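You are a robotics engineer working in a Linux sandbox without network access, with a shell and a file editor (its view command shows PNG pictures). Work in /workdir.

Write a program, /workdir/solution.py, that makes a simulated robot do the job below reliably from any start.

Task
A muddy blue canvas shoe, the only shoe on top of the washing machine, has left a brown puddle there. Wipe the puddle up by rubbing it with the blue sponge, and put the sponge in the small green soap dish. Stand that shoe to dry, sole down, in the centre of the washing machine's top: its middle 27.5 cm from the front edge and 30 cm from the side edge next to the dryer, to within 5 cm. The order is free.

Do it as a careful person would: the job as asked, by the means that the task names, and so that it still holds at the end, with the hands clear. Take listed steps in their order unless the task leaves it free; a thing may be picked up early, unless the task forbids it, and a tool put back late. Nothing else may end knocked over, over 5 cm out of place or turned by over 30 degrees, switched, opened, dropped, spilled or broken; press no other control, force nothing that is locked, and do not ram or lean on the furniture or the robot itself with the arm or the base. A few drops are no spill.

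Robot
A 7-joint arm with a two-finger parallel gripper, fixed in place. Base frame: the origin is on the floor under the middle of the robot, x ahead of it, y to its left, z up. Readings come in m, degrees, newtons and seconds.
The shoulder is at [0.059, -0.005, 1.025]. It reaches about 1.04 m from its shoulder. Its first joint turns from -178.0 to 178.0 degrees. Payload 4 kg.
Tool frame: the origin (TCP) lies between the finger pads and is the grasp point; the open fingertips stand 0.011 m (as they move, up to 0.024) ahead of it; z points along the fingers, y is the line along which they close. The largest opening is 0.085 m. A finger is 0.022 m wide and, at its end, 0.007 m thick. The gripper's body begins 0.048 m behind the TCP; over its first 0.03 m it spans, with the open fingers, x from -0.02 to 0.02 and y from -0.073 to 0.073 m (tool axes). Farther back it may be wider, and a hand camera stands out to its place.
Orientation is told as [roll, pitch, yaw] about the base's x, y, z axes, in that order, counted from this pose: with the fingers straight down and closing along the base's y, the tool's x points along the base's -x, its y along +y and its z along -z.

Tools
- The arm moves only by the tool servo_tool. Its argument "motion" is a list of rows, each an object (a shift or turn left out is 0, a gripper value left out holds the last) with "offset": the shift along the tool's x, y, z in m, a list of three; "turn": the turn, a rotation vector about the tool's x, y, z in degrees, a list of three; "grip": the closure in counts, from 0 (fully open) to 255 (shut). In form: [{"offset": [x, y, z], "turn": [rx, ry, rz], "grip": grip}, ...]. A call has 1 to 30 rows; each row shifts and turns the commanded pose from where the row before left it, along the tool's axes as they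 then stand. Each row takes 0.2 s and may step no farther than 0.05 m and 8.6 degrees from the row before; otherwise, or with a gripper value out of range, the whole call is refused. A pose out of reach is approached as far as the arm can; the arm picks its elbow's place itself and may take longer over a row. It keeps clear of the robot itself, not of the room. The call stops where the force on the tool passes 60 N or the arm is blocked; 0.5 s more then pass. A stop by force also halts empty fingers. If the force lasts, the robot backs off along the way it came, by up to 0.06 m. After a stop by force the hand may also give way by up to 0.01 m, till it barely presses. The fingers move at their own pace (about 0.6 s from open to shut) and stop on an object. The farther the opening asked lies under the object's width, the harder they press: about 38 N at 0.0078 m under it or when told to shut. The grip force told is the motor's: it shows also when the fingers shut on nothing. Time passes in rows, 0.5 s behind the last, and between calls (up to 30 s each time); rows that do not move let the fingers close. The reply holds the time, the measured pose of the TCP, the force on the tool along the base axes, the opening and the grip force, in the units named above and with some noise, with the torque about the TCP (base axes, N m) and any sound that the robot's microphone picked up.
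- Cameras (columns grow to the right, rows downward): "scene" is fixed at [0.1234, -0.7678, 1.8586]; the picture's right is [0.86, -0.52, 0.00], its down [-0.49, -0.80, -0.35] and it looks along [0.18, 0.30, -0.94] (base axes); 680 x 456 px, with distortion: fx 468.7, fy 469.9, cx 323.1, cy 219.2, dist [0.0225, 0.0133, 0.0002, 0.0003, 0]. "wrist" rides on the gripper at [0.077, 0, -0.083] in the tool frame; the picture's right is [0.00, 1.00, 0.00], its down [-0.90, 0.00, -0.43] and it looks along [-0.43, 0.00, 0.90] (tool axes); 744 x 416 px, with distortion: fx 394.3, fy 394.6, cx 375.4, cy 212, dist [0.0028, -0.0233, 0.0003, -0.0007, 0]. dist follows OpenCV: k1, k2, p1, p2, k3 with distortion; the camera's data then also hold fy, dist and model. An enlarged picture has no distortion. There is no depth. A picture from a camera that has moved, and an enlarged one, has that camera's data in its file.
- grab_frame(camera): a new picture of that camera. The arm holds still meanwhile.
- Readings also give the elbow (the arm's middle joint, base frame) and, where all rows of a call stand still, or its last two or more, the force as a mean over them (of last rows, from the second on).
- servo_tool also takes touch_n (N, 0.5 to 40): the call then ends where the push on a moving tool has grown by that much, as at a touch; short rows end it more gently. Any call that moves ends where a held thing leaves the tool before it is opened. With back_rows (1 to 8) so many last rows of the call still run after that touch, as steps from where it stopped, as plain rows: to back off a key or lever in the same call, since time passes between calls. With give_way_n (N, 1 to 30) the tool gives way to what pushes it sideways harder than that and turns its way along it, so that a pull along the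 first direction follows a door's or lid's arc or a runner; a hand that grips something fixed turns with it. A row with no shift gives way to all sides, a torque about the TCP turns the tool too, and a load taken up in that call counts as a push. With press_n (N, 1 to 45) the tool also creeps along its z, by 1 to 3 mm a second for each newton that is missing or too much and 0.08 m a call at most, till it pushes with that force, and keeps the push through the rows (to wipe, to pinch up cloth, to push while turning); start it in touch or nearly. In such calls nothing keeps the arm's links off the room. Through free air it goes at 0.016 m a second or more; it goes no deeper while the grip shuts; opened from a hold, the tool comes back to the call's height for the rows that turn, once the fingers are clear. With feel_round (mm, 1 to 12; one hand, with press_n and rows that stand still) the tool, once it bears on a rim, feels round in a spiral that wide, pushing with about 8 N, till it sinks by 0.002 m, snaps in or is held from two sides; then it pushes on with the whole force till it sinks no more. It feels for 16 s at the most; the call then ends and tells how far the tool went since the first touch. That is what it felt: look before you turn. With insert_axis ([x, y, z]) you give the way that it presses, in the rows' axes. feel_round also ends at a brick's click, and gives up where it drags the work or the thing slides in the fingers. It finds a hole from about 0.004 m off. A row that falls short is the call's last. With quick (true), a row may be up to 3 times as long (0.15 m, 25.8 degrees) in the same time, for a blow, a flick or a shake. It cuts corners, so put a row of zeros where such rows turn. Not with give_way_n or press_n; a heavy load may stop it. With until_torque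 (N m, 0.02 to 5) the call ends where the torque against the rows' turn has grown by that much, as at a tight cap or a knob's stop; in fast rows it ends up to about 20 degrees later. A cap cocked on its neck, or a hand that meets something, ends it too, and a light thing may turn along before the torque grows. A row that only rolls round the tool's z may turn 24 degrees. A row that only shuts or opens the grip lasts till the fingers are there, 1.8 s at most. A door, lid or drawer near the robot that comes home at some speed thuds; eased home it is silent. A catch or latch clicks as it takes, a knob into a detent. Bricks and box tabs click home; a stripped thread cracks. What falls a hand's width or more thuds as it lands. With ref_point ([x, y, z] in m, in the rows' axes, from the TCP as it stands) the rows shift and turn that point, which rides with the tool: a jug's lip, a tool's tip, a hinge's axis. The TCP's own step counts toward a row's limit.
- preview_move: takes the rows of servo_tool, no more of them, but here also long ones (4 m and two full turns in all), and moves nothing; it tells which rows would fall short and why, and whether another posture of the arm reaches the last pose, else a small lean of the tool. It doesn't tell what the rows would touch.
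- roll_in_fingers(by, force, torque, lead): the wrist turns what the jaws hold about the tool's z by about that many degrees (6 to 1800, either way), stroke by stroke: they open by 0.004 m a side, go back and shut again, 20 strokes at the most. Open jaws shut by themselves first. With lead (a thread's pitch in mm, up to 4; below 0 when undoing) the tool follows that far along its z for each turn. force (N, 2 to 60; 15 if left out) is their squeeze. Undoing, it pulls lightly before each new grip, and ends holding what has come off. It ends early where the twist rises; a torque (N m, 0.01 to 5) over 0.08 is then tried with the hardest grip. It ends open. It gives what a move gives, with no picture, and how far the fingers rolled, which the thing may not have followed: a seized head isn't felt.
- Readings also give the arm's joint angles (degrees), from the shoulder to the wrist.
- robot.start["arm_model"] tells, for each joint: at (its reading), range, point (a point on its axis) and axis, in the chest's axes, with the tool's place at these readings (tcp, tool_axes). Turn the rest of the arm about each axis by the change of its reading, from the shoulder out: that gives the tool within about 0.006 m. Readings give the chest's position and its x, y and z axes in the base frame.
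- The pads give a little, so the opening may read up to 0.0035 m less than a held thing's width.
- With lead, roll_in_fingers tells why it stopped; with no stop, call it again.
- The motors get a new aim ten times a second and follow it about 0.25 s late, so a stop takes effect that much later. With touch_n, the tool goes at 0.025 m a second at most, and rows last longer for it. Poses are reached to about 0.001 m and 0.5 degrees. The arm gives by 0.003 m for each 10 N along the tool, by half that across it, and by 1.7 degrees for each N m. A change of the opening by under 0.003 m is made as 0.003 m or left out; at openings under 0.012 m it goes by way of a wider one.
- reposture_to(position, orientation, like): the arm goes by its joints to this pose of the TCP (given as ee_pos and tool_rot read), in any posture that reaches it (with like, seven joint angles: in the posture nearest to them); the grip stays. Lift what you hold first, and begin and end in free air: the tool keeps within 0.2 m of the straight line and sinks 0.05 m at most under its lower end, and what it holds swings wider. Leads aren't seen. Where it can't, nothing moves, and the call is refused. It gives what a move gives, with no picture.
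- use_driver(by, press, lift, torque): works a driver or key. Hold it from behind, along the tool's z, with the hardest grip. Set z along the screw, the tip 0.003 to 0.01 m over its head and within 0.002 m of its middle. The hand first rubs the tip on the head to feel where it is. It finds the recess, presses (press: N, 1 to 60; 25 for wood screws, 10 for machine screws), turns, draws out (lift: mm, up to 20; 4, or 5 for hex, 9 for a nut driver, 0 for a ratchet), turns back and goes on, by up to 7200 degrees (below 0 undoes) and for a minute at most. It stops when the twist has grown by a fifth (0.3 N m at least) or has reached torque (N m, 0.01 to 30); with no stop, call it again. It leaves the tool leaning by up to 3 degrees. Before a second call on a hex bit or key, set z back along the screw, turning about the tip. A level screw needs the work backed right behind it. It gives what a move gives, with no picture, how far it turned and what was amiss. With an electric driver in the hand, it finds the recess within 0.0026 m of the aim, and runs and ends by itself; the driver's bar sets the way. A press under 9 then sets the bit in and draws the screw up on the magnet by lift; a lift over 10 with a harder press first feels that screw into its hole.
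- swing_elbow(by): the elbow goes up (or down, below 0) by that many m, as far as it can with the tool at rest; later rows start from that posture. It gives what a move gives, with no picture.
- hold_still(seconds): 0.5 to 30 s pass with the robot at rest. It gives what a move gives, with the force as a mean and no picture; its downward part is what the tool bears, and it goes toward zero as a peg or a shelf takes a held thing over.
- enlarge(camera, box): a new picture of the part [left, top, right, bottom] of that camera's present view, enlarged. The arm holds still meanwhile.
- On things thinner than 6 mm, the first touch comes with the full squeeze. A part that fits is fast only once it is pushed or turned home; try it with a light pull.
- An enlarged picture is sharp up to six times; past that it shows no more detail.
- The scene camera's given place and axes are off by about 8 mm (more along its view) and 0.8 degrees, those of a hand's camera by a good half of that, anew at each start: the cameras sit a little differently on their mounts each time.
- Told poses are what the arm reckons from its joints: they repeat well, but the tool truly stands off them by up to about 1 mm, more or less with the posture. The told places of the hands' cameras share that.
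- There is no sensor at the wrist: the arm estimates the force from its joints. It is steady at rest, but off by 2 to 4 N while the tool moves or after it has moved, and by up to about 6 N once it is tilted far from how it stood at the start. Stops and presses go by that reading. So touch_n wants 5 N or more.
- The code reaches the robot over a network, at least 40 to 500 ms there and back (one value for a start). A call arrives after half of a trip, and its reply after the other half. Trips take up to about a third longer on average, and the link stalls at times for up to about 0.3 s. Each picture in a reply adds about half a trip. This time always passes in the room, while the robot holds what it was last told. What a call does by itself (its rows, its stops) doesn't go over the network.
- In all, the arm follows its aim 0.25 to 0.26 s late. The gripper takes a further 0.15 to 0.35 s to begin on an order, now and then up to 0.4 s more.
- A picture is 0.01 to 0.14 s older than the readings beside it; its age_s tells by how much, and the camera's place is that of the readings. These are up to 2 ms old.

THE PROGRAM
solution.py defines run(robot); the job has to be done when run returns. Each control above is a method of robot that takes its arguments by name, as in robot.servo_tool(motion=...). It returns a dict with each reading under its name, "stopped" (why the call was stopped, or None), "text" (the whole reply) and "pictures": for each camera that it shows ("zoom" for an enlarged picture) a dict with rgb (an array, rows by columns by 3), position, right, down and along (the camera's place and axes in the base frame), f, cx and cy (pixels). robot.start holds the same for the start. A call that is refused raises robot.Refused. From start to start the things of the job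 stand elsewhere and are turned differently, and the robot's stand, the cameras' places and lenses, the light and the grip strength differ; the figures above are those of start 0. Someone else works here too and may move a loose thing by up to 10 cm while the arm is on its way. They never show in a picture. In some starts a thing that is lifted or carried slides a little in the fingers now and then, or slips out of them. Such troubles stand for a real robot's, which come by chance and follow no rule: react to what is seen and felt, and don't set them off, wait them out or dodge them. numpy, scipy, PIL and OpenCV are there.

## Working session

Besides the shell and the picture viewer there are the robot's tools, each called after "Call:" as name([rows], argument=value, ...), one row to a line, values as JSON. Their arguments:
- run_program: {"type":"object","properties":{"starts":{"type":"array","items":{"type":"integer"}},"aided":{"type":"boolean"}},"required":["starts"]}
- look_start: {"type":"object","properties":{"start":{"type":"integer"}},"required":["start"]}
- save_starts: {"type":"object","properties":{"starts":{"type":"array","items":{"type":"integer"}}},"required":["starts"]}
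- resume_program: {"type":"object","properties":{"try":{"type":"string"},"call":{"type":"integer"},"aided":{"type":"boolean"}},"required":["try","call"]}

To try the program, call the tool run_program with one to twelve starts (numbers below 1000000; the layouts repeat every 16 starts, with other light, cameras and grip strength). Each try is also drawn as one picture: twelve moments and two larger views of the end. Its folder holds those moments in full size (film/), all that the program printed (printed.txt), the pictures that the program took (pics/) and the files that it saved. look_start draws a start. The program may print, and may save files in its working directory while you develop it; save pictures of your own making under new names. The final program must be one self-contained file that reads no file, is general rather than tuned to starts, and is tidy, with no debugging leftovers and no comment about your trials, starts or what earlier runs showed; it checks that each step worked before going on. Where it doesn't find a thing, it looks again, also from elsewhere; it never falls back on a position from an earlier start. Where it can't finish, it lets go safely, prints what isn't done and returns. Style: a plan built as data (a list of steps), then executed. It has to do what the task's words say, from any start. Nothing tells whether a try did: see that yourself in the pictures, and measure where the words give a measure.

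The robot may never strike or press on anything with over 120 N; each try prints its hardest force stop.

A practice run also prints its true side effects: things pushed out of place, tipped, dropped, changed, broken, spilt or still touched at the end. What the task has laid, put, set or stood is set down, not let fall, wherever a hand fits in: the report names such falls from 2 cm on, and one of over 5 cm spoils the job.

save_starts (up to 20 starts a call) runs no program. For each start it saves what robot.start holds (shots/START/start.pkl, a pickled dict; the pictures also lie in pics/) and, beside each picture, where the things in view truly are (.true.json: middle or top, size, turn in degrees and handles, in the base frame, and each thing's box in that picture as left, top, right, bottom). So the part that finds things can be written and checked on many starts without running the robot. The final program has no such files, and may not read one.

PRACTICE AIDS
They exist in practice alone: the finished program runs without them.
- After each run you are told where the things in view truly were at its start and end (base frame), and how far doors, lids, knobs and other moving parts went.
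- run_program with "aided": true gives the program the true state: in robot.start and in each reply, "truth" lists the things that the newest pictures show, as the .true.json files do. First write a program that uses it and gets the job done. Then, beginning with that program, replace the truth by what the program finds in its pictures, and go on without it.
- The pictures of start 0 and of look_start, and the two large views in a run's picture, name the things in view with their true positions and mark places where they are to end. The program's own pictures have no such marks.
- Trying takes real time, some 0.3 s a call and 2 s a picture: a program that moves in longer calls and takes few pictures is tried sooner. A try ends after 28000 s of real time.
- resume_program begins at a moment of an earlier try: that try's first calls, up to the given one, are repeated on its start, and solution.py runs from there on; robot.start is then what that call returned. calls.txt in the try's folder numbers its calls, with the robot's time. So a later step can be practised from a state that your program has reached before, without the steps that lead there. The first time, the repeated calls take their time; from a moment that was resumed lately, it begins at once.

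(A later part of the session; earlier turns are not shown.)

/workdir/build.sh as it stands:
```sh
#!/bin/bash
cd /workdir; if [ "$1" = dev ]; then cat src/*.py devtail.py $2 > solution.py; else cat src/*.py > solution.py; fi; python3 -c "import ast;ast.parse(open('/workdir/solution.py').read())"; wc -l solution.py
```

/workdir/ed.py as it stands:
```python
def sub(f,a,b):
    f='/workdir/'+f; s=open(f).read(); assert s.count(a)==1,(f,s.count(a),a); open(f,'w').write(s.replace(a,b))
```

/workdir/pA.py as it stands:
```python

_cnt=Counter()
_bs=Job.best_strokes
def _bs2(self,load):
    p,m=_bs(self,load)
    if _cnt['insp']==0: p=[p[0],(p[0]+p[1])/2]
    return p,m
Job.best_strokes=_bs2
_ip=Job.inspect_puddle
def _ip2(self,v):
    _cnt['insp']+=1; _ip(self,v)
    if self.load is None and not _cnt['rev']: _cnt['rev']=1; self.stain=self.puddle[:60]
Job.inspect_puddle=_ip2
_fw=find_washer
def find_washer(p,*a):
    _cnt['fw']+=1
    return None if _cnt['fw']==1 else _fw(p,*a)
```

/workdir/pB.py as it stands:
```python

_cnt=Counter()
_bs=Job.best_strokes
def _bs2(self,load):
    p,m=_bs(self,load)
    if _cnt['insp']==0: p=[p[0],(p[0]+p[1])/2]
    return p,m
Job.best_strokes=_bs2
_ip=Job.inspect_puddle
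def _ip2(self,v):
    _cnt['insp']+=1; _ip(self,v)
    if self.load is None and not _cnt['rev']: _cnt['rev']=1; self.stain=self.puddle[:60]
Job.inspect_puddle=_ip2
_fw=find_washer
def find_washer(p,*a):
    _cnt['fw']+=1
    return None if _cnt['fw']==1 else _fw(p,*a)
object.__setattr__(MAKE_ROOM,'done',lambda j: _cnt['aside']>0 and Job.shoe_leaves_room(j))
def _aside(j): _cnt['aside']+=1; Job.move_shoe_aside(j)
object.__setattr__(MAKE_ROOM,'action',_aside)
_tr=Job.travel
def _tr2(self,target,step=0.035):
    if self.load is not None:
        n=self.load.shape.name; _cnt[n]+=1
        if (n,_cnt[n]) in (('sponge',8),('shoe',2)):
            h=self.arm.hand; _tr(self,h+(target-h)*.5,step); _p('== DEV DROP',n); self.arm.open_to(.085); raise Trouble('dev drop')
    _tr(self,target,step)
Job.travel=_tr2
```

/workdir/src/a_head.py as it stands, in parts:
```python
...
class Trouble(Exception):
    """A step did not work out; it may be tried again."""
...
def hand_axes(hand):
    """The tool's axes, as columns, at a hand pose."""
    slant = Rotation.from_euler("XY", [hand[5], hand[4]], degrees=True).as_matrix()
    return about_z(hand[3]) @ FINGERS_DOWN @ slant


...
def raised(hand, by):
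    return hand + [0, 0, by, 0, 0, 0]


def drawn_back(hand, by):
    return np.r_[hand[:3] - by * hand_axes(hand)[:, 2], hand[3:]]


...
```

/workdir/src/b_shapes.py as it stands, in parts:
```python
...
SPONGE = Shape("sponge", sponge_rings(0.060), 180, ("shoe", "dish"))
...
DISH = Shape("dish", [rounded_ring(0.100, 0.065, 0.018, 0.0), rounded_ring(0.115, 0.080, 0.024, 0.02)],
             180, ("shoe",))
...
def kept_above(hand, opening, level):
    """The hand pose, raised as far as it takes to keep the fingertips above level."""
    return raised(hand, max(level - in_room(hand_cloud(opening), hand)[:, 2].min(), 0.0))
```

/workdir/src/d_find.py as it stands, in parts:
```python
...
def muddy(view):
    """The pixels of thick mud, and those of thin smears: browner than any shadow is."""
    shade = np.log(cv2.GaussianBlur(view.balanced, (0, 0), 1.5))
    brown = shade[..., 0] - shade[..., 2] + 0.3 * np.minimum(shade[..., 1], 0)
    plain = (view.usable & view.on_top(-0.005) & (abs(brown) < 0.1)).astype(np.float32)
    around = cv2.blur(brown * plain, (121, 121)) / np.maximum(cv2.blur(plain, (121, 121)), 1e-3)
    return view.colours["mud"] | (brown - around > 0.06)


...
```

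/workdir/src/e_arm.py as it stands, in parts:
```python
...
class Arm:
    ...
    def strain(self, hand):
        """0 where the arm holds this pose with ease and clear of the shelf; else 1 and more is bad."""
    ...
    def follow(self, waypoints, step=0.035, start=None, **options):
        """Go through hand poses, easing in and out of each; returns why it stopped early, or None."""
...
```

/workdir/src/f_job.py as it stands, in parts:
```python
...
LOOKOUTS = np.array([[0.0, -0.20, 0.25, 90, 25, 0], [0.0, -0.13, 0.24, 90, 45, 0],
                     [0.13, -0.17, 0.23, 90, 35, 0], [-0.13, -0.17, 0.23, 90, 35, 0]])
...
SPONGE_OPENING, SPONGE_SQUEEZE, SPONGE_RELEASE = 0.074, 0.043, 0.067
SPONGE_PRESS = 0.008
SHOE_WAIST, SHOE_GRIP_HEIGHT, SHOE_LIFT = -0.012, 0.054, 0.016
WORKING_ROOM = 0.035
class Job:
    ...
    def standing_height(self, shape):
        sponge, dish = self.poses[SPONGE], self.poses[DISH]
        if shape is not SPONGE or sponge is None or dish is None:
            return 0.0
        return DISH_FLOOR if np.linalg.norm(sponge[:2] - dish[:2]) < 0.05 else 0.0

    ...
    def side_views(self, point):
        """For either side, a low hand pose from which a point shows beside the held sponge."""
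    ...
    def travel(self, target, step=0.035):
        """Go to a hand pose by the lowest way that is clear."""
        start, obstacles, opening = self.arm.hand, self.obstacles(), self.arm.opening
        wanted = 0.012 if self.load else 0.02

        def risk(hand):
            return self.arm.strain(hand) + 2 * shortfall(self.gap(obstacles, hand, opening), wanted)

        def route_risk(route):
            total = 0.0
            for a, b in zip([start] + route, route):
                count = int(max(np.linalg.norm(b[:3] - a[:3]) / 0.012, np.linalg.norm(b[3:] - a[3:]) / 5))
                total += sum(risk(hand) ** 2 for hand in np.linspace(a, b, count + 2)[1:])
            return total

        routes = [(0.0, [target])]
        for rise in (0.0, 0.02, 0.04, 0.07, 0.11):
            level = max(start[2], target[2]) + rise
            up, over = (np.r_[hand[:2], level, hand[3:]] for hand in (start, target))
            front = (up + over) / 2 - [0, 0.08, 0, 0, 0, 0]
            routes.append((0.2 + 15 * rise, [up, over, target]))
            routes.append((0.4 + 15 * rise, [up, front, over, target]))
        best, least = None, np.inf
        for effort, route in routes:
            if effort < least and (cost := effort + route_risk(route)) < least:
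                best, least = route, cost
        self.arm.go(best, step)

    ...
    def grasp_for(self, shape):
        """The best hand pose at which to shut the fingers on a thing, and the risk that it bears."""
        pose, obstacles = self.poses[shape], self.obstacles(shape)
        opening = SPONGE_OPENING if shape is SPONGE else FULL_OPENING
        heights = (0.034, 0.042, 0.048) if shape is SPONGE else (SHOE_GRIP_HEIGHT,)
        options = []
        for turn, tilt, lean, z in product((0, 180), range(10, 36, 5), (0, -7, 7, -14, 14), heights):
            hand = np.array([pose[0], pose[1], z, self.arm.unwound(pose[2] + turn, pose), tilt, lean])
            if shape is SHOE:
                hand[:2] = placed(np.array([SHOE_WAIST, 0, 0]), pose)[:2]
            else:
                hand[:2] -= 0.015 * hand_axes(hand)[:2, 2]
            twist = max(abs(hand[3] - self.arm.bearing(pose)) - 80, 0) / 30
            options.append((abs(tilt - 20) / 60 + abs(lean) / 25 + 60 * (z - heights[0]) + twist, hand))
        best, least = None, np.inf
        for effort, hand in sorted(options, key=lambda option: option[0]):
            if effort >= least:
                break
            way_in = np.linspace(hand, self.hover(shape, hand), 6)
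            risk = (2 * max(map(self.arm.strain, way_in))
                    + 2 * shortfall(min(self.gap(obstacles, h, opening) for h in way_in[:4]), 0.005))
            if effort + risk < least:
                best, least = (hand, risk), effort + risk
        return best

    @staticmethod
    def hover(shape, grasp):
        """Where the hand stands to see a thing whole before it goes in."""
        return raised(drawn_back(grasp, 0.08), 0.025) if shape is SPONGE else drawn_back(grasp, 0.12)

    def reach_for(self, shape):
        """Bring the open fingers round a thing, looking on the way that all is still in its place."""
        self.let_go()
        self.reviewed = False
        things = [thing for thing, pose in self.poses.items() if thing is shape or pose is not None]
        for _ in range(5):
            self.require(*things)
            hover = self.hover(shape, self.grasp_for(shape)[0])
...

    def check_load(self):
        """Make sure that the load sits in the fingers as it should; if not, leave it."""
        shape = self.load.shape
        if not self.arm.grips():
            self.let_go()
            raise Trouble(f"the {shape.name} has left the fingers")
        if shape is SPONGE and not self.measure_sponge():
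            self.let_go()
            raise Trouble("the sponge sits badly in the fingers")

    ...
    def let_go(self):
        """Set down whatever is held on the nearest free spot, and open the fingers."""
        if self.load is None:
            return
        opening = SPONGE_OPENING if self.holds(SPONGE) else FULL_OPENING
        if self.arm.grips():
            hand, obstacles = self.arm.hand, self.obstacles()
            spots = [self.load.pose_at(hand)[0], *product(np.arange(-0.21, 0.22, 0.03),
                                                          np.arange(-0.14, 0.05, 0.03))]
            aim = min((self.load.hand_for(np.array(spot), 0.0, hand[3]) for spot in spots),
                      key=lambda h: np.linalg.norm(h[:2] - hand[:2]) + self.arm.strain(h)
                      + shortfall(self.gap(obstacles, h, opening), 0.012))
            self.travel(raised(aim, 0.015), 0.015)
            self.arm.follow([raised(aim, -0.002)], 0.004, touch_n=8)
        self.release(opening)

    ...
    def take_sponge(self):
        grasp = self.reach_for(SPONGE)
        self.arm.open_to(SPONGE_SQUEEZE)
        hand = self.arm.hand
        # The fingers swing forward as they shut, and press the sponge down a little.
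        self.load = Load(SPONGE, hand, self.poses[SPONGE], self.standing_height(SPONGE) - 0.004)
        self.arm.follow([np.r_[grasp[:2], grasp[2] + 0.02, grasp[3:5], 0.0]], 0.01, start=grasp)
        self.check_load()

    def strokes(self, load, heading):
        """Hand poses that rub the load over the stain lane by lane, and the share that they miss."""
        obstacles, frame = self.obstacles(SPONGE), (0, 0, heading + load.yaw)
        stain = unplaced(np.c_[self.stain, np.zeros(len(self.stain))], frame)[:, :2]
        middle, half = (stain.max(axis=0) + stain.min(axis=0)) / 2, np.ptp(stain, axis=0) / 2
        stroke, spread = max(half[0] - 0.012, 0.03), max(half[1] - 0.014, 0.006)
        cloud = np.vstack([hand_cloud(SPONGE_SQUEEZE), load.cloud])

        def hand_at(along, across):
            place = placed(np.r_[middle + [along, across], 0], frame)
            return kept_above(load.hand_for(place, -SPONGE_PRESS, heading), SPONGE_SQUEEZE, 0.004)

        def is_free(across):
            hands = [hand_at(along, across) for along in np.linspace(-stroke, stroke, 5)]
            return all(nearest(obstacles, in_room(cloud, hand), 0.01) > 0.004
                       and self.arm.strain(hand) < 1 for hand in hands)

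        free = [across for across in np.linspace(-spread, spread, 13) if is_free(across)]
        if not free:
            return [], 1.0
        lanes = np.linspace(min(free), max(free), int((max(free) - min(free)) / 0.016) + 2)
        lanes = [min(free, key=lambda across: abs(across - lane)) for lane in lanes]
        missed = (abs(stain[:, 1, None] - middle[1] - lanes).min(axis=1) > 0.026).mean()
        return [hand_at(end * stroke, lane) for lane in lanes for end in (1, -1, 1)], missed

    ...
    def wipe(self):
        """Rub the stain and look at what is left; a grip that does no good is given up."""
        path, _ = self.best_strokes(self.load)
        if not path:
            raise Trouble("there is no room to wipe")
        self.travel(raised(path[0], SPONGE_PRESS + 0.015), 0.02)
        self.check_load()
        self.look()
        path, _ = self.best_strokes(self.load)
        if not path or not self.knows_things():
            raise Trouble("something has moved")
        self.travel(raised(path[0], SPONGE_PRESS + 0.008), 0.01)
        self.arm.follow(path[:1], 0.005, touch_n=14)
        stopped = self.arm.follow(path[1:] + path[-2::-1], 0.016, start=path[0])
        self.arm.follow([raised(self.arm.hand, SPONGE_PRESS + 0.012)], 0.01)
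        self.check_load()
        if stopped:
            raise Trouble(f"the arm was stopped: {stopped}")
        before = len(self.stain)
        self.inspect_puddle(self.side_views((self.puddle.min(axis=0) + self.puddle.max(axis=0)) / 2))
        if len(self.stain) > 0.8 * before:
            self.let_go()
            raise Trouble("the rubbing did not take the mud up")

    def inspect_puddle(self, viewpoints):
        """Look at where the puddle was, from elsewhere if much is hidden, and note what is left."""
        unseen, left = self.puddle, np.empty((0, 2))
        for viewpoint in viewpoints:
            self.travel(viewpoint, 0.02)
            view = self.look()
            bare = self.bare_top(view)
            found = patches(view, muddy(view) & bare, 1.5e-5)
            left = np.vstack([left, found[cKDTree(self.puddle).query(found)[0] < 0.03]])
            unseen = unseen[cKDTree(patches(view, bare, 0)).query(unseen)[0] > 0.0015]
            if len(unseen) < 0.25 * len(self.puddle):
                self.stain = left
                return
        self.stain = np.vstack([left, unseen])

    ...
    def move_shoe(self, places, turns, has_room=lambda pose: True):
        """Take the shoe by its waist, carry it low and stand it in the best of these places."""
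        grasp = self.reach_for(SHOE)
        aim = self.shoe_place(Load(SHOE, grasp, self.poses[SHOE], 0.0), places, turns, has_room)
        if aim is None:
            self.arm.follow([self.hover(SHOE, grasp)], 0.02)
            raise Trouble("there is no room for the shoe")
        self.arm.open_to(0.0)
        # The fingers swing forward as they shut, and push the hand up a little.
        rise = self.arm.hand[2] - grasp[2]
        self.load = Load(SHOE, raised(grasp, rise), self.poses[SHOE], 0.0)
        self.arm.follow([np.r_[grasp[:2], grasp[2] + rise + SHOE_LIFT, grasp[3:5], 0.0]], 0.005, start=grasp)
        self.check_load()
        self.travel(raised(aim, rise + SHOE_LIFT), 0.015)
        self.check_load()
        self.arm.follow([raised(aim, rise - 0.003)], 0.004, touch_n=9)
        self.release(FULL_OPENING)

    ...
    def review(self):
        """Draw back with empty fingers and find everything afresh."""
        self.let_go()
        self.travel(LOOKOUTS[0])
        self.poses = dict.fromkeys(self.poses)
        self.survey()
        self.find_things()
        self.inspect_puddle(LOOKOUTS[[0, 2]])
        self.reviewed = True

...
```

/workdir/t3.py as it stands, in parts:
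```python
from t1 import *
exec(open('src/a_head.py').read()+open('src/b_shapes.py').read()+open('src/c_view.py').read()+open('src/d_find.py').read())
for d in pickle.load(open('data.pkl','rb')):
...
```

View /workdir/runs/018_start130/film.png

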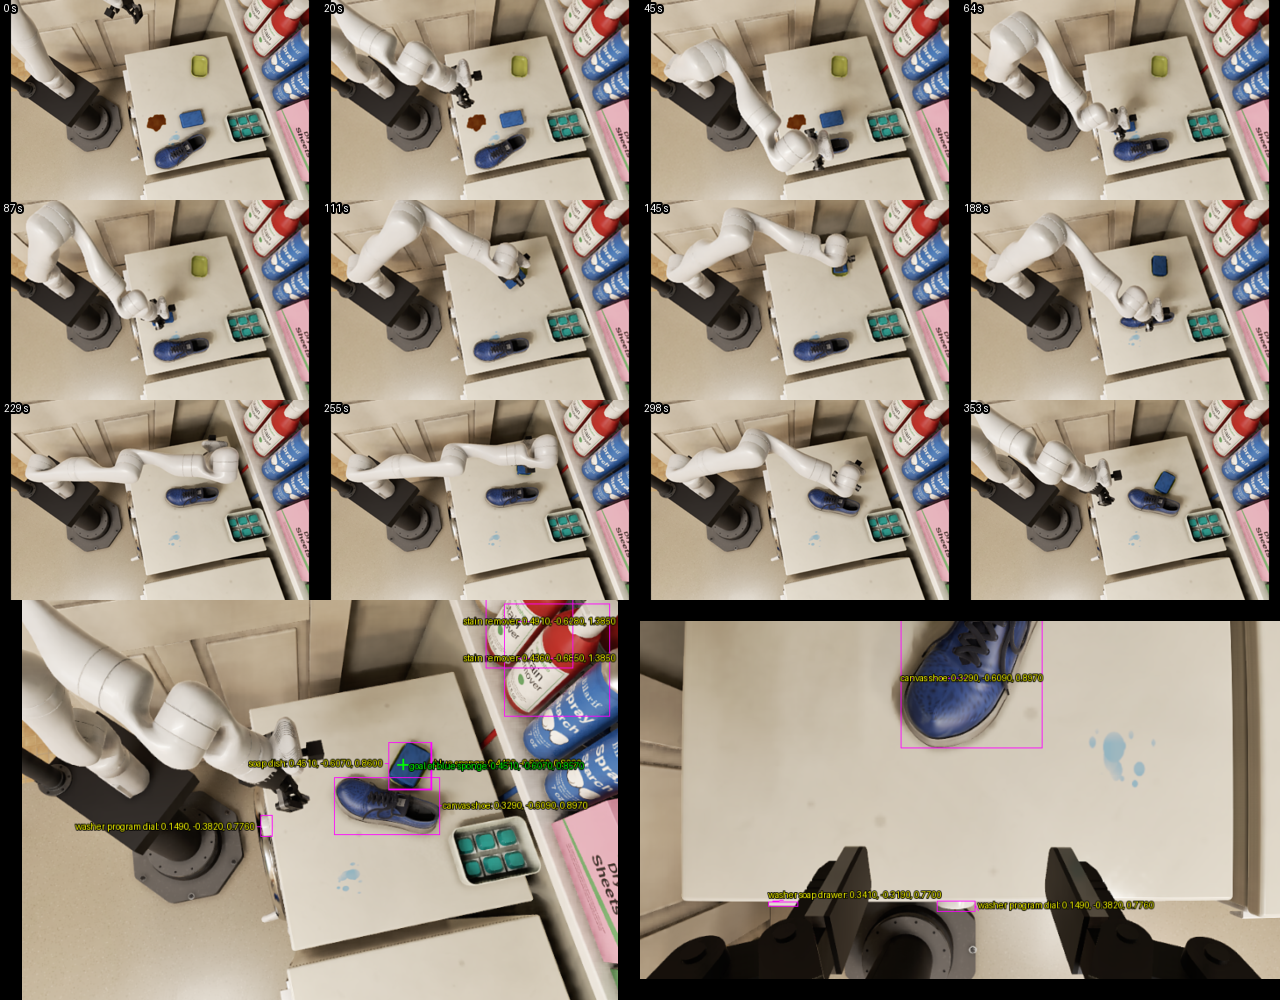

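```bash
cd /workdir && awk '/== stand/{f=1} /== draw/{if(f)exit} f' runs/018_start128/log.txt | grep -v -E "pic wrist|cpu|-- let_go" | cut -c1-230 | sed 's/  */ /g; s/sponge \[.*shoe \[/shoe [/' | head -50; for s in 139 142; do echo "##### $s"; awk '/== draw/{f=1} f' runs/018_start$s/log.txt | grep -v -E "pic wrist|cpu|-- let_go" | cut -c1-200 | sed 's/  */ /g; s/ q \[.*\]//; s/shoe \[.*//' | sed -n '11,24p'; grep -E "look.* dish \[" runs/018_start$s/log.txt | sed 's/.*dish//; s/shoe.*//; s/  */ /g' | uniq | tr '\n' ';'; echo; done
```

```text
== stand the shoe in the centre
 -- reach_for
91 move 17 t 162.3 [ 0.208 -0.131 0.166 88.345 20. 0.282] F [-1.3, -0.1, -0.1] w 0.0667 0.0 q [-97, 52, -16, 35, -1, 79, 42] 
92 move 1 0 t 164.0 [ 0.208 -0.131 0.166 88.311 20. 0.188] F [-1.6, 0.1, 0.0] w 0.0847 0.0 q [-97, 52, -16, 35, -1, 79, 42] 
 look shoe [ 0.208 -0.103 268.39 ] e(1,-1,-0)
94 move 10 t 168.4 [ 0.208 -0.112 0.111 88.642 20. 0. ] F [-1.4, 2.4, -0.1] w 0.0847 0.0 q [-96, 55, -16, 39, 0, 72, 42] 
 cmp shoe 0.9 0.82 
96 move 11 t 172.6 [ 0.209 -0.091 0.053 88.642 20. 0. ] F [-1.3, -0.4, 1.5] w 0.0847 0.1 q [-95, 60, -15, 40, 0, 66, 42] 
 cmp shoe 0.91 0.58 
98 move 1 255 t 175.4 [ 0.209 -0.091 0.059 88.372 19.901 -0.47 ] F [-1.7, 2.9, 4.5] w 0.038 32.1 q [-94, 59, -15, 40, 0, 66, 42] 
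99 move 6 t 177.4 [ 0.209 -0.091 0.074 88.374 19.8 -0.188] F [-2.6, 0.4, -3.3] w 0.0357 31.9 q [-94, 59, -15, 37, 0, 69, 42] 
100 move 11 t 181.1 [ 0.113 -0.043 0.092 88.047 20.508 -1.592] F [-9.1, -0.1, 14.8] w 0.0336 34.1 q [-86, 52, -15, 48, 3, 62, 31] 
== TROUBLE stand the shoe in the centre Trouble('the arm fell short of its aim')
== stand the shoe in the centre
 -- reach_for
101 move 2 t 182.5 [ 0.115 -0.043 0.092 88.137 20.6 -0.281] F [-14.7, 9.1, 32.0] w 0.0331 33.2 q [-87, 53, -15, 46, 2, 63, 32] 
== TROUBLE stand the shoe in the centre Trouble('the arm fell short of its aim')
== stand the shoe in the centre
 -- reach_for
102 move 2 t 184.4 [ 0.126 -0.043 0.085 86.899 21. -0.373] F [-2.9, 3.3, 1.2] w 0.0331 34.0 q [-87, 54, -15, 46, 2, 62, 32] stopped in row 2: the arm was blocked; the commanded pose is now the measured one 
== TROUBLE stand the shoe in the centre Trouble('the arm was stopped: stopped in row 2: the arm was blocked; the commanded pose is now the measured one')
== stand the shoe in the centre
 -- reach_for
103 move 2 t 185.8 [ 0.128 -0.043 0.085 86.907 20.6 -0.094] F [-3.2, 4.7, 12.2] w 0.0331 33.8 q [-87, 55, -15, 45, 1, 64, 32] 
104 move 10 t 187.7 [ 0.128 -0.044 0.085 86.939 20.2 -0.282] F [-1.8, 1.3, -1.0] w 0.0331 33.4 q [-87, 55, -14, 45, 2, 64, 31] stopped in row 5: the force on the tool changed by as much as was asked; the commanded pose now l
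105 move 1 0 t 190.1 [ 0.128 -0.043 0.085 86.973 20.3 -0.188] F [-1.2, -0.5, -0.1] w 0.0847 0.0 q [-87, 55, -14, 45, 1, 64, 32] 
106 move 12 t 193.3 [ 0.125 -0.082 0.198 86.872 19.901 -0.47 ] F [-1.2, 1.2, 0.5] w 0.0847 0.1 q [-88, 47, -14, 39, 0, 78, 32] 
 look shoe [ 0.125 -0.082 261.076] e(1,-2,-0)
108 move 2 t 195.4 [ 0.12 -0.111 0.166 81.076 19.7 0.094] F [-3.0, 0.9, 1.8] w 0.0847 0.1 q [-90, 42, -13, 55, 0, 66, 28] 
109 move 1 0 t 196.5 [ 0.12 -0.111 0.166 81.176 19.6 0.094] F [-2.0, 0.0, 1.4] w 0.0847 0.1 q [-90, 42, -13, 55, 0, 67, 28] 
 look shoe [ 0.124 -0.079 260.826] e(1,0,-1)
111 move 11 t 200.8 [ 0.123 -0.087 0.111 80.679 20. 0.376] F [-3.2, 1.2, 0.2] w 0.0847 0.1 q [-89, 46, -12, 56, 0, 60, 27] 
 cmp shoe 0.9 0.82 
113 move 11 t 205.0 [ 0.127 -0.067 0.054 80.607 19.8 -0.376] F [-1.5, 1.9, 1.9] w 0.0847 0.0 q [-87, 52, -11, 56, 0, 55, 26] 
 cmp shoe 0.89 0.59 
115 move 1 255 t 208.2 [ 0.126 -0.067 0.058 80.833 20.102 -0.845] F [-1.4, 1.4, 4.9] w 0.0371 34.8 q [-87, 51, -11, 57, 0, 54, 26] 
116 move 6 t 210.2 [ 0.127 -0.067 0.073 80.973 20.2 -0.188] F [0.6, 1.3, -3.7] w 0.0345 34.6 q [-87, 50, -11, 55, 0, 57, 27] 
117 move 14 t 214.0 [ 0.002 0.012 0.073 80.974 20.1 -0.188] F [-2.2, 0.7, -2.3] w 0.0345 35.1 q [-72, 51, -9, 53, 3, 56, 12] 
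118 move 6 t 216.1 [ 0.002 0.012 0.061 80.507 19.7 -0.377] F [-2.4, 1.5, 3.9] w 0.0345 34.8 q [-72, 52, -8, 54, 3, 55, 12] 
119 move 1 0 t 218.4 [ 0.002 0.012 0.061 80.54 19.701 -0.565] F [-0.5, 0.1, -0.2] w 0.0853 0.1 q [-72, 52, -8, 54, 3, 55, 12] 
120 move 12 t 221.7 [-0.004 -0.029 0.169 80.476 19.9 0.094] F [-1.3, -0.9, -0.6] w 0.0853 0.0 q [-74, 42, -9, 54, 2, 65, 13] 
 look shoe [ -0.003 0.001 258.406] e(1,-0,-1)
##### 139
 stain 0 of 1181
== pick up the sponge
 -- reach_for
126 move 13 t 209.1 [-0.085 -0.073 0.146 34.52 9.9 -0.099] F [0.2, 0.3, -0.2] w 0.0853 0.0 
127 move 1 33 t 210.4 [-0.085 -0.073 0.145 34.638 9.9 0. ] F [0.3, 0.4, -0.2] w 0.0743 0.1 
 cmp shoe 0.9 0.23 
 look sponge [ -0.069 -0.061 -144.619] e(1,1,90) dish [ -0.069 -0.061 -145.519] e(-1,0,-0) 
129 move 9 t 214.0 [-0.076 -0.067 0.094 35.021 9.8 -0.099] F [-0.5, 0.7, 0.5] w 0.0743 0.1 
 cmp sponge 0.94 1.0 
131 move 9 t 217.4 [-0.071 -0.063 0.041 35.538 9.9 0. ] F [0.2, 0.6, -0.3] w 0.0743 0.1 
 cmp sponge 0.96 0.93 
133 move 1 126 t 219.2 [-0.071 -0.062 0.045 35.573 10.2 0.197] F [-0.2, 1.7, 4.2] w 0.0441 5.4 
134 move 3 t 220.6 [-0.07 -0.062 0.062 35.573 10.1 0.197] F [-0.8, 1.1, 0.6] w 0.0433 3.6 
 held True [-0.0028 0.0005 0.0438] -179.9 0.97 e(2.6,-0.3,-90) z 1.8
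 [ -0.074 -0.052 -154.076] e(-2,-1,-0) ; [ -0.072 -0.052 -154.23 ] e(-1,-0,-0) ; [ -0.07 -0.053 -155.625] e(1,-1,-2) ; [ -0.072 -0.052 -154.627] e(-1,-1,-1) ; [ -0.072 -0.052 -155.127] e(-0,-1,-1) ; [ -0.067 -0.063 -145.071] e(1,-2,-0) ; [ -0.069 -0.061 -145.982] e(-1,1,-1) ; [-0.069 -0.062 35.43 ] e(-1,0,0) ; [-0.069 -0.062 33.93 ] e(-1,0,-1) ; [-0.069 -0.062 34.93 ] e(-1,0,-0) ; [ -0.07 -0.062 -145.826] e(-2,-1,-1) ; [-0.069 -0.064 33.132] e(-1,-2,-2) ; [ -0.069 -0.061 -145.519] e(-1,0,-0) ; [ -0.069 -0.061 -145.519] e(-1,-1,-0) ; [ -0.067 -0.061 -145.02 ] e(1,-1,0) ; [ -0.07 -0.061 -144.836] e(-1,-0,0) ; [-0.071 -0.063 36.063] e(-2,-2,1) ; [-0.069 -0.064 36.153] e(-1,-3,1) ; [-0.069 -0.063 36.153] e(-1,-2,1) ;
##### 142
 stain 0 of 1187
== pick up the sponge
 -- reach_for
133 move 13 t 189.3 [-0.226 -0.181 0.143 34.395 15. 0. ] F [-1.2, -0.4, -0.5] w 0.0853 0.1 
134 move 1 33 t 190.4 [-0.226 -0.181 0.143 34.395 15. 0. ] F [-1.3, -0.2, -0.5] w 0.0745 0.1 
 look sponge [ -0.207 -0.165 -147.101] e(1,0,-90) dish [ -0.209 -0.165 -146.168] e(-1,1,1) 
136 move 9 t 193.5 [-0.215 -0.17 0.094 32.878 10.1 -0.098] F [-0.2, -0.9, 0.4] w 0.0745 0.1 
 cmp sponge 0.93 1.0 
138 move 9 t 196.5 [-0.21 -0.167 0.042 32.812 9.7 0.099] F [-0.9, -0.2, 0.7] w 0.0745 0.0 
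 cmp sponge 0.97 0.96 
140 move 1 126 t 198.0 [-0.21 -0.166 0.044 32.812 9.7 0.099] F [-0.7, -0.7, 5.0] w 0.0446 4.9 
141 move 3 t 199.2 [-0.21 -0.167 0.062 32.812 9.7 0.099] F [-0.1, -0.6, -0.5] w 0.0443 3.6 
 held True [-0.0011 -0.0011 0.0414] -180.9 0.97 e(1.8,1.9,90) z 4.1
== wipe up the puddle
 [ -0.201 -0.148 -164.992] e(-1,1,-0) ; [ -0.2 -0.149 -165.306] e(0,-0,-0) ; [ -0.201 -0.148 -164.931] e(-1,1,-0) ; [ -0.201 -0.148 -164.681] e(-0,1,0) ; [-0.208 -0.166 32.203] e(1,0,-1) ; [ -0.21 -0.165 -146.28 ] e(-1,1,1) ; [-0.208 -0.165 33.84 ] e(1,1,1) ; [-0.208 -0.166 30.825] e(1,-0,-2) ; [ -0.209 -0.165 -146.168] e(-1,1,1) ; [-0.207 -0.165 32.412] e(1,1,-1) ; [ -0.211 -0.165 -145.875] e(-2,1,1) ; [-0.21 -0.166 33.048] e(-1,0,-0) ; [-0.21 -0.166 34.048] e(-1,1,1) ;
```

```bash
cd /workdir && ls runs/018_start128/film; grep -nE "^(9[6-9]|10[0-8])\b" runs/018_start128/calls.txt | cut -c1-200; ls runs/018_start128/pics | grep png | tr '\n' ' '; sed -n '/move 11  t 181/,+1p' runs/018_start128/log.txt | cut -c1-300; grep -n "look" runs/018_start128/log.txt | sed -n '14,22p' | cut -c1-220
```

```text
00_0s.png
01_16s.png
02_40s.png
03_63s.png
04_81s.png
05_100s.png
06_129s.png
07_153s.png
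08_182s.png
09_216s.png
10_271s.png
11_319s.png
96:96 172.6 s servo_tool
97:97 172.9 s grab_frame
98:98 175.4 s servo_tool
99:99 177.4 s servo_tool
100:100 181.1 s servo_tool
101:101 182.5 s servo_tool
102:102 184.4 s servo_tool
103:103 185.8 s servo_tool
104:104 187.7 s servo_tool
105:105 190.1 s servo_tool
106:106 193.3 s servo_tool
107:107 193.7 s grab_frame
108:108 195.4 s servo_tool
000_scene.png 000_wrist.png 001_scene.png 005_wrist.png 011_wrist.png 015_wrist.png 017_wrist.png 020_wrist.png 023_wrist.png 026_wrist.png 029_wrist.png 038_wrist.png 041_wrist.png 044_wrist.png 046_wrist.png 050_wrist.png 053_wrist.png 054_wrist.png 060_wrist.png 063_wrist.png 065_wrist.png 066_wrist.png 075_wrist.png 077_wrist.png 080_wrist.png 081_wrist.png 087_wrist.png 091_wrist.png 093_wrist.png 096_wrist.png 099_wrist.png 101_wrist.png 102_wrist.png 105_wrist.png 106_wrist.png 112_wrist.png 116_wrist.png 118_wrist.png 121_wrist.png 133_wrist.png 136_wrist.png 138_wrist.png 141_wrist.png 149_wrist.png 152_wrist.png 155_wrist.png 157_wrist.png 160_wrist.png 163_wrist.png 165_wrist.png 168_wrist.png 172_wrist.png 173_wrist.png 180_wrist.png 182_wrist.png 186_wrist.png 187_wrist.png 189_wrist.png 190_wrist.png 196_wrist.png 199_wrist.png 201_wrist.png 203_wrist.png 100   move 11  t 181.1 [ 0.113 -0.043  0.092 88.047 20.508 -1.592] F [-9.1, -0.1, 14.8] w 0.0336 34.1 q [-86, 52, -15, 48, 3, 62, 31]  
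== TROUBLE stand the shoe in the centre Trouble('the arm fell short of its aim')
149:     look  dish [-0.178  0.08  62.155] e(3,-1,-0) shoe [  0.209  -0.102 268.64 ] e(2,1,0)
155:     look  sponge [-0.181  0.079 64.657] e(1,-0,-90) dish [-0.18   0.081 62.479] e(0,-0,0) shoe [  0.209  -0.102 268.64 ] e(2,1,0)
163:     look  sponge [-0.181  0.079 64.657] e(1,-0,-90) dish [-0.18   0.081 62.479] e(0,-0,0) shoe [  0.208  -0.103 268.39 ] e(1,-1,-0)
195:     look  sponge [-0.181  0.079 64.657] e(1,-0,-90) dish [-0.18   0.081 62.479] e(0,-0,0) shoe [  0.125  -0.082 261.076] e(1,-2,-0)
199:     look  sponge [-0.181  0.079 64.657] e(1,-0,-90) dish [-0.18   0.081 62.479] e(0,-0,0) shoe [  0.124  -0.079 260.826] e(1,0,-1)
213:     look  sponge [-0.175  0.079 63.907] e(7,-1,90) dish [-0.178  0.082 63.979] e(2,1,2) shoe [ -0.003   0.001 258.406] e(1,-0,-1)
215:== draw back and look the work over
220:     look  sponge None dish None shoe None
223:     look  sponge [-0.179  0.081 64.332] e(3,1,-90) dish [-0.178  0.082 61.743] e(2,1,-1) shoe [ -0.001   0.    259.075] e(3,-1,-0)
```

View /workdir/runs/018_start128/film.png

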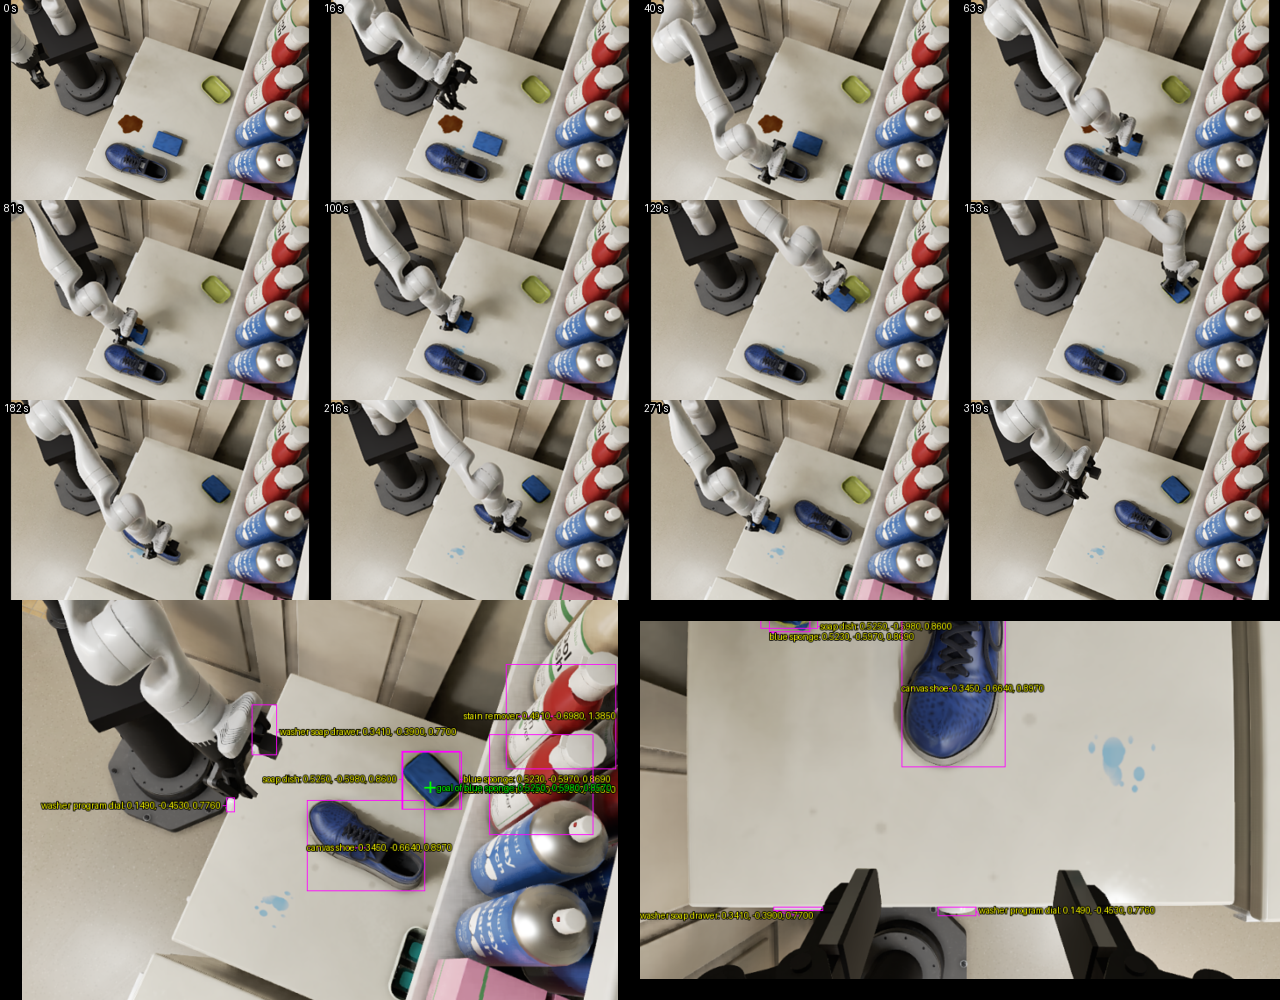

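```bash
cd /workdir && cp -r src src_v2 && python - <<'EOF'
from ed import sub
sub('src/e_arm.py','''            if stopped:
                return stopped
        return None

    def go(self, waypoints, step=0.035, **options):
        """Go through hand poses in free air and make sure of the arrival."""
        stopped = self.follow(waypoints, step, **options)
        if stopped:
            raise Trouble(f"the arm was stopped: {stopped}")
        if np.linalg.norm(self.hand[:3] - waypoints[-1][:3]) > 0.015:
            raise Trouble("the arm fell short of its aim")
''','''            if stopped:
                return stopped
            if np.linalg.norm(self.hand[:3] - poses[part[-1] + 1][:3]) > 0.012:
                return "it fell short of its aim"
        return None

    def go(self, waypoints, step=0.035):
        """Go through hand poses in free air and make sure of the arrival."""
        stopped = self.follow(waypoints, step)
        if stopped:
            raise Trouble(f"the arm was stopped: {stopped}")
''')
sub('src/f_job.py','''        routes = [(0.0, [target])]
''','''        routes, inward = [(0.0, [target])], np.array([0, -0.08, 0, 0, 0, 0])
''')
sub('src/f_job.py','''            front = (up + over) / 2 - [0, 0.08, 0, 0, 0, 0]
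            routes.append((0.2 + 15 * rise, [up, over, target]))
            routes.append((0.4 + 15 * rise, [up, front, over, target]))
''','''            routes.append((0.2 + 15 * rise, [up, over, target]))
            routes.append((0.4 + 15 * rise, [up, (up + over) / 2 + inward, over, target]))
            routes.append((0.6 + 15 * rise, [up + inward, over + inward, target]))
''')
sub('src/f_job.py','''        options = []
        for turn, tilt, lean, z in product((0, 180), range(10, 36, 5), (0, -7, 7, -14, 14), heights):
''','''        in_dish = self.standing_height(shape) > 0
        leans = (0,) if in_dish else (0, -7, 7, -14, 14)
        options = []
        for turn, tilt, lean, z in product((0, 180), range(10, 36, 5), leans, heights):
''')
sub('src/f_job.py','''                hand[:2] -= 0.015 * hand_axes(hand)[:2, 2]
''','''                hand[:2] -= 0.015 * hand_axes(hand)[:2, 2]
            if in_dish:
                hand = kept_above(hand, opening, DISH.height + 0.002)
''')
sub('src/f_job.py','''    @staticmethod
    def hover(shape, grasp):
        """Where the hand stands to see a thing whole before it goes in."""
        return raised(drawn_back(grasp, 0.08), 0.025) if shape is SPONGE else drawn_back(grasp, 0.12)
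''','''    def hover(self, shape, grasp):
        """Where the hand stands to see a thing whole before it goes in, leaning if the reach asks."""
        hand = raised(drawn_back(grasp, 0.08), 0.025) if shape is SPONGE else drawn_back(grasp, 0.12)
        return min((hand + [0, 0, 0, 0, 0, lean] for lean in (0, -6, 6, -12, 12)), key=self.arm.strain)
''')
sub('src/f_job.py','''    def check_load(self):
''','''    def lift(self, grasp, by):
        """Raise the load from its grasp, and level it where the reach allows."""
        level = np.r_[raised(grasp, by)[:5], 0.0]
        self.arm.follow([level if self.arm.strain(level) < 0.5 else raised(grasp, by)], 0.007, start=grasp)
        self.check_load()

    def check_load(self):
''')
sub('src/f_job.py','''        self.arm.follow([np.r_[grasp[:2], grasp[2] + 0.02, grasp[3:5], 0.0]], 0.01, start=grasp)
        self.check_load()
''','''        self.lift(grasp, 0.02)
''')
sub('src/f_job.py','''        self.arm.follow([np.r_[grasp[:2], grasp[2] + rise + SHOE_LIFT, grasp[3:5], 0.0]], 0.005, start=grasp)
        self.check_load()
''','''        self.lift(grasp, rise + SHOE_LIFT)
''')
sub('src/f_job.py','''            self.travel(raised(aim, 0.015), 0.015)
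            self.arm.follow([raised(aim, -0.002)], 0.004, touch_n=8)
''','''            # The load may hang lower than it is known to, so all the way down is felt.
            self.travel(raised(aim, max(hand[2] - aim[2], 0.0) + 0.012), 0.015)
            self.arm.follow([raised(aim, -0.002)], 0.004, touch_n=8)
''')
sub('src/f_job.py','''    def inspect_puddle(self, viewpoints):
''','''    def inspect_puddle(self, viewpoints, least_area):
''')
sub('src/f_job.py','muddy(view) & bare, 1.5e-5)','muddy(view) & bare, least_area)')
sub('src/f_job.py','''        before = len(self.stain)
        self.inspect_puddle(self.side_views((self.puddle.min(axis=0) + self.puddle.max(axis=0)) / 2))
''','''        before, middle = len(self.stain), (self.puddle.min(axis=0) + self.puddle.max(axis=0)) / 2
        self.inspect_puddle(self.side_views(middle), 1.5e-5)
''')
sub('src/f_job.py','self.inspect_puddle(LOOKOUTS[[0, 2]])','self.inspect_puddle(LOOKOUTS[[0, 2]], 6e-5)')
EOF
sed -i 's/def _ip2(self,v):/def _ip2(self,*v):/; s/_ip(self,v)/_ip(self,*v)/' pA.py pB.py
./build.sh dev pB.py; python - <<'EOF'
import cv2
im=cv2.imread('/workdir/runs/017_start302/mud1.png'); cv2.imwrite('/workdir/pics/m.png',im)
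EOF
```

```text
1369 solution.py
```

View /workdir/pics/m.png

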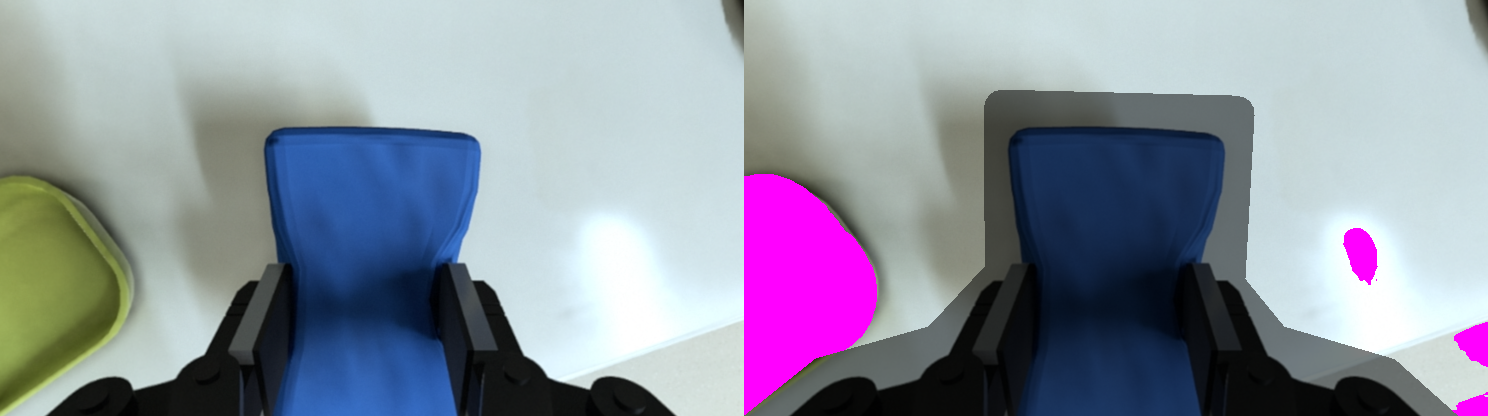

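```bash
cd /workdir && python - <<'EOF'
from ed import sub
sub('src/d_find.py','''    return view.colours["mud"] | (brown - around > 0.06)''','''    return view.colours["mud"] | (brown - around > 0.06) & (view.rgb.max(axis=2) < 248)''')
import cv2,numpy as np
def enh(f):
    im=cv2.imread(f)[:,:744].astype(np.float32)+4
    s=np.log(cv2.GaussianBlur(im,(0,0),1.5)); b=s[...,2]-s[...,0]; b-=cv2.medianBlur(np.clip(b*400+128,0,255).astype(np.uint8),101).astype(np.float32)/400-128/400
    return np.hstack([im.clip(0,255).astype(np.uint8),cv2.cvtColor(np.clip(128+b*2500,0,255).astype(np.uint8),cv2.COLOR_GRAY2BGR)])
cv2.imwrite('pics/m.png',np.vstack([enh('runs/017_start302/mud1.png'),enh('runs/017_start302/mud2.png'),enh('runs/017_start313/mud1.png')]))
EOF
```

```text
(no output)
```

View /workdir/pics/m.png

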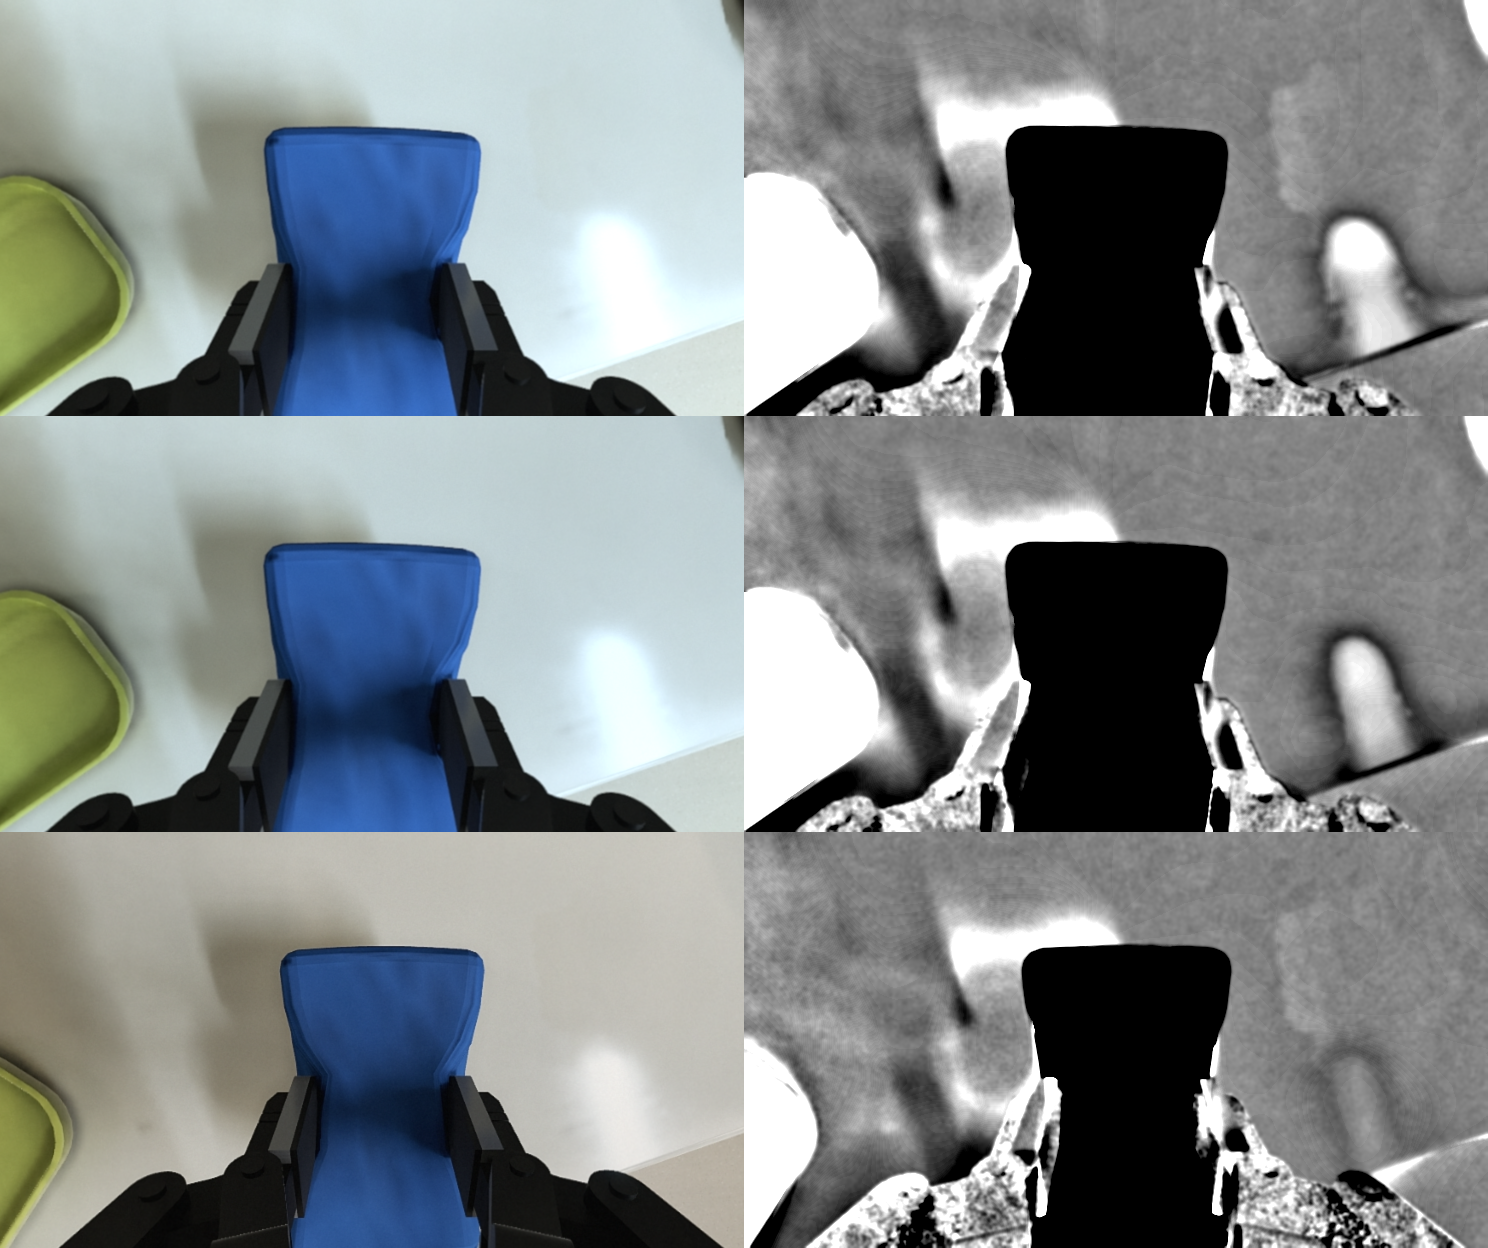

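```bash
cd /workdir && python - <<'EOF'
from ed import sub
sub('src/f_job.py','SPONGE_PRESS = 0.008\n','SPONGE_PRESS, RUBBING_ROUNDS = 0.008, 2\n')
sub('src/f_job.py','self.arm.follow(path[1:] + path[-2::-1], 0.016, start=path[0])','self.arm.follow((path[1:] + path[-2::-1]) * RUBBING_ROUNDS, 0.016, start=path[0])')
sub('src/f_job.py','max(half[1] - 0.014, 0.006)','max(half[1] - 0.011, 0.006)')
EOF
./build.sh dev pB.py
```

```text
1369 solution.py
```

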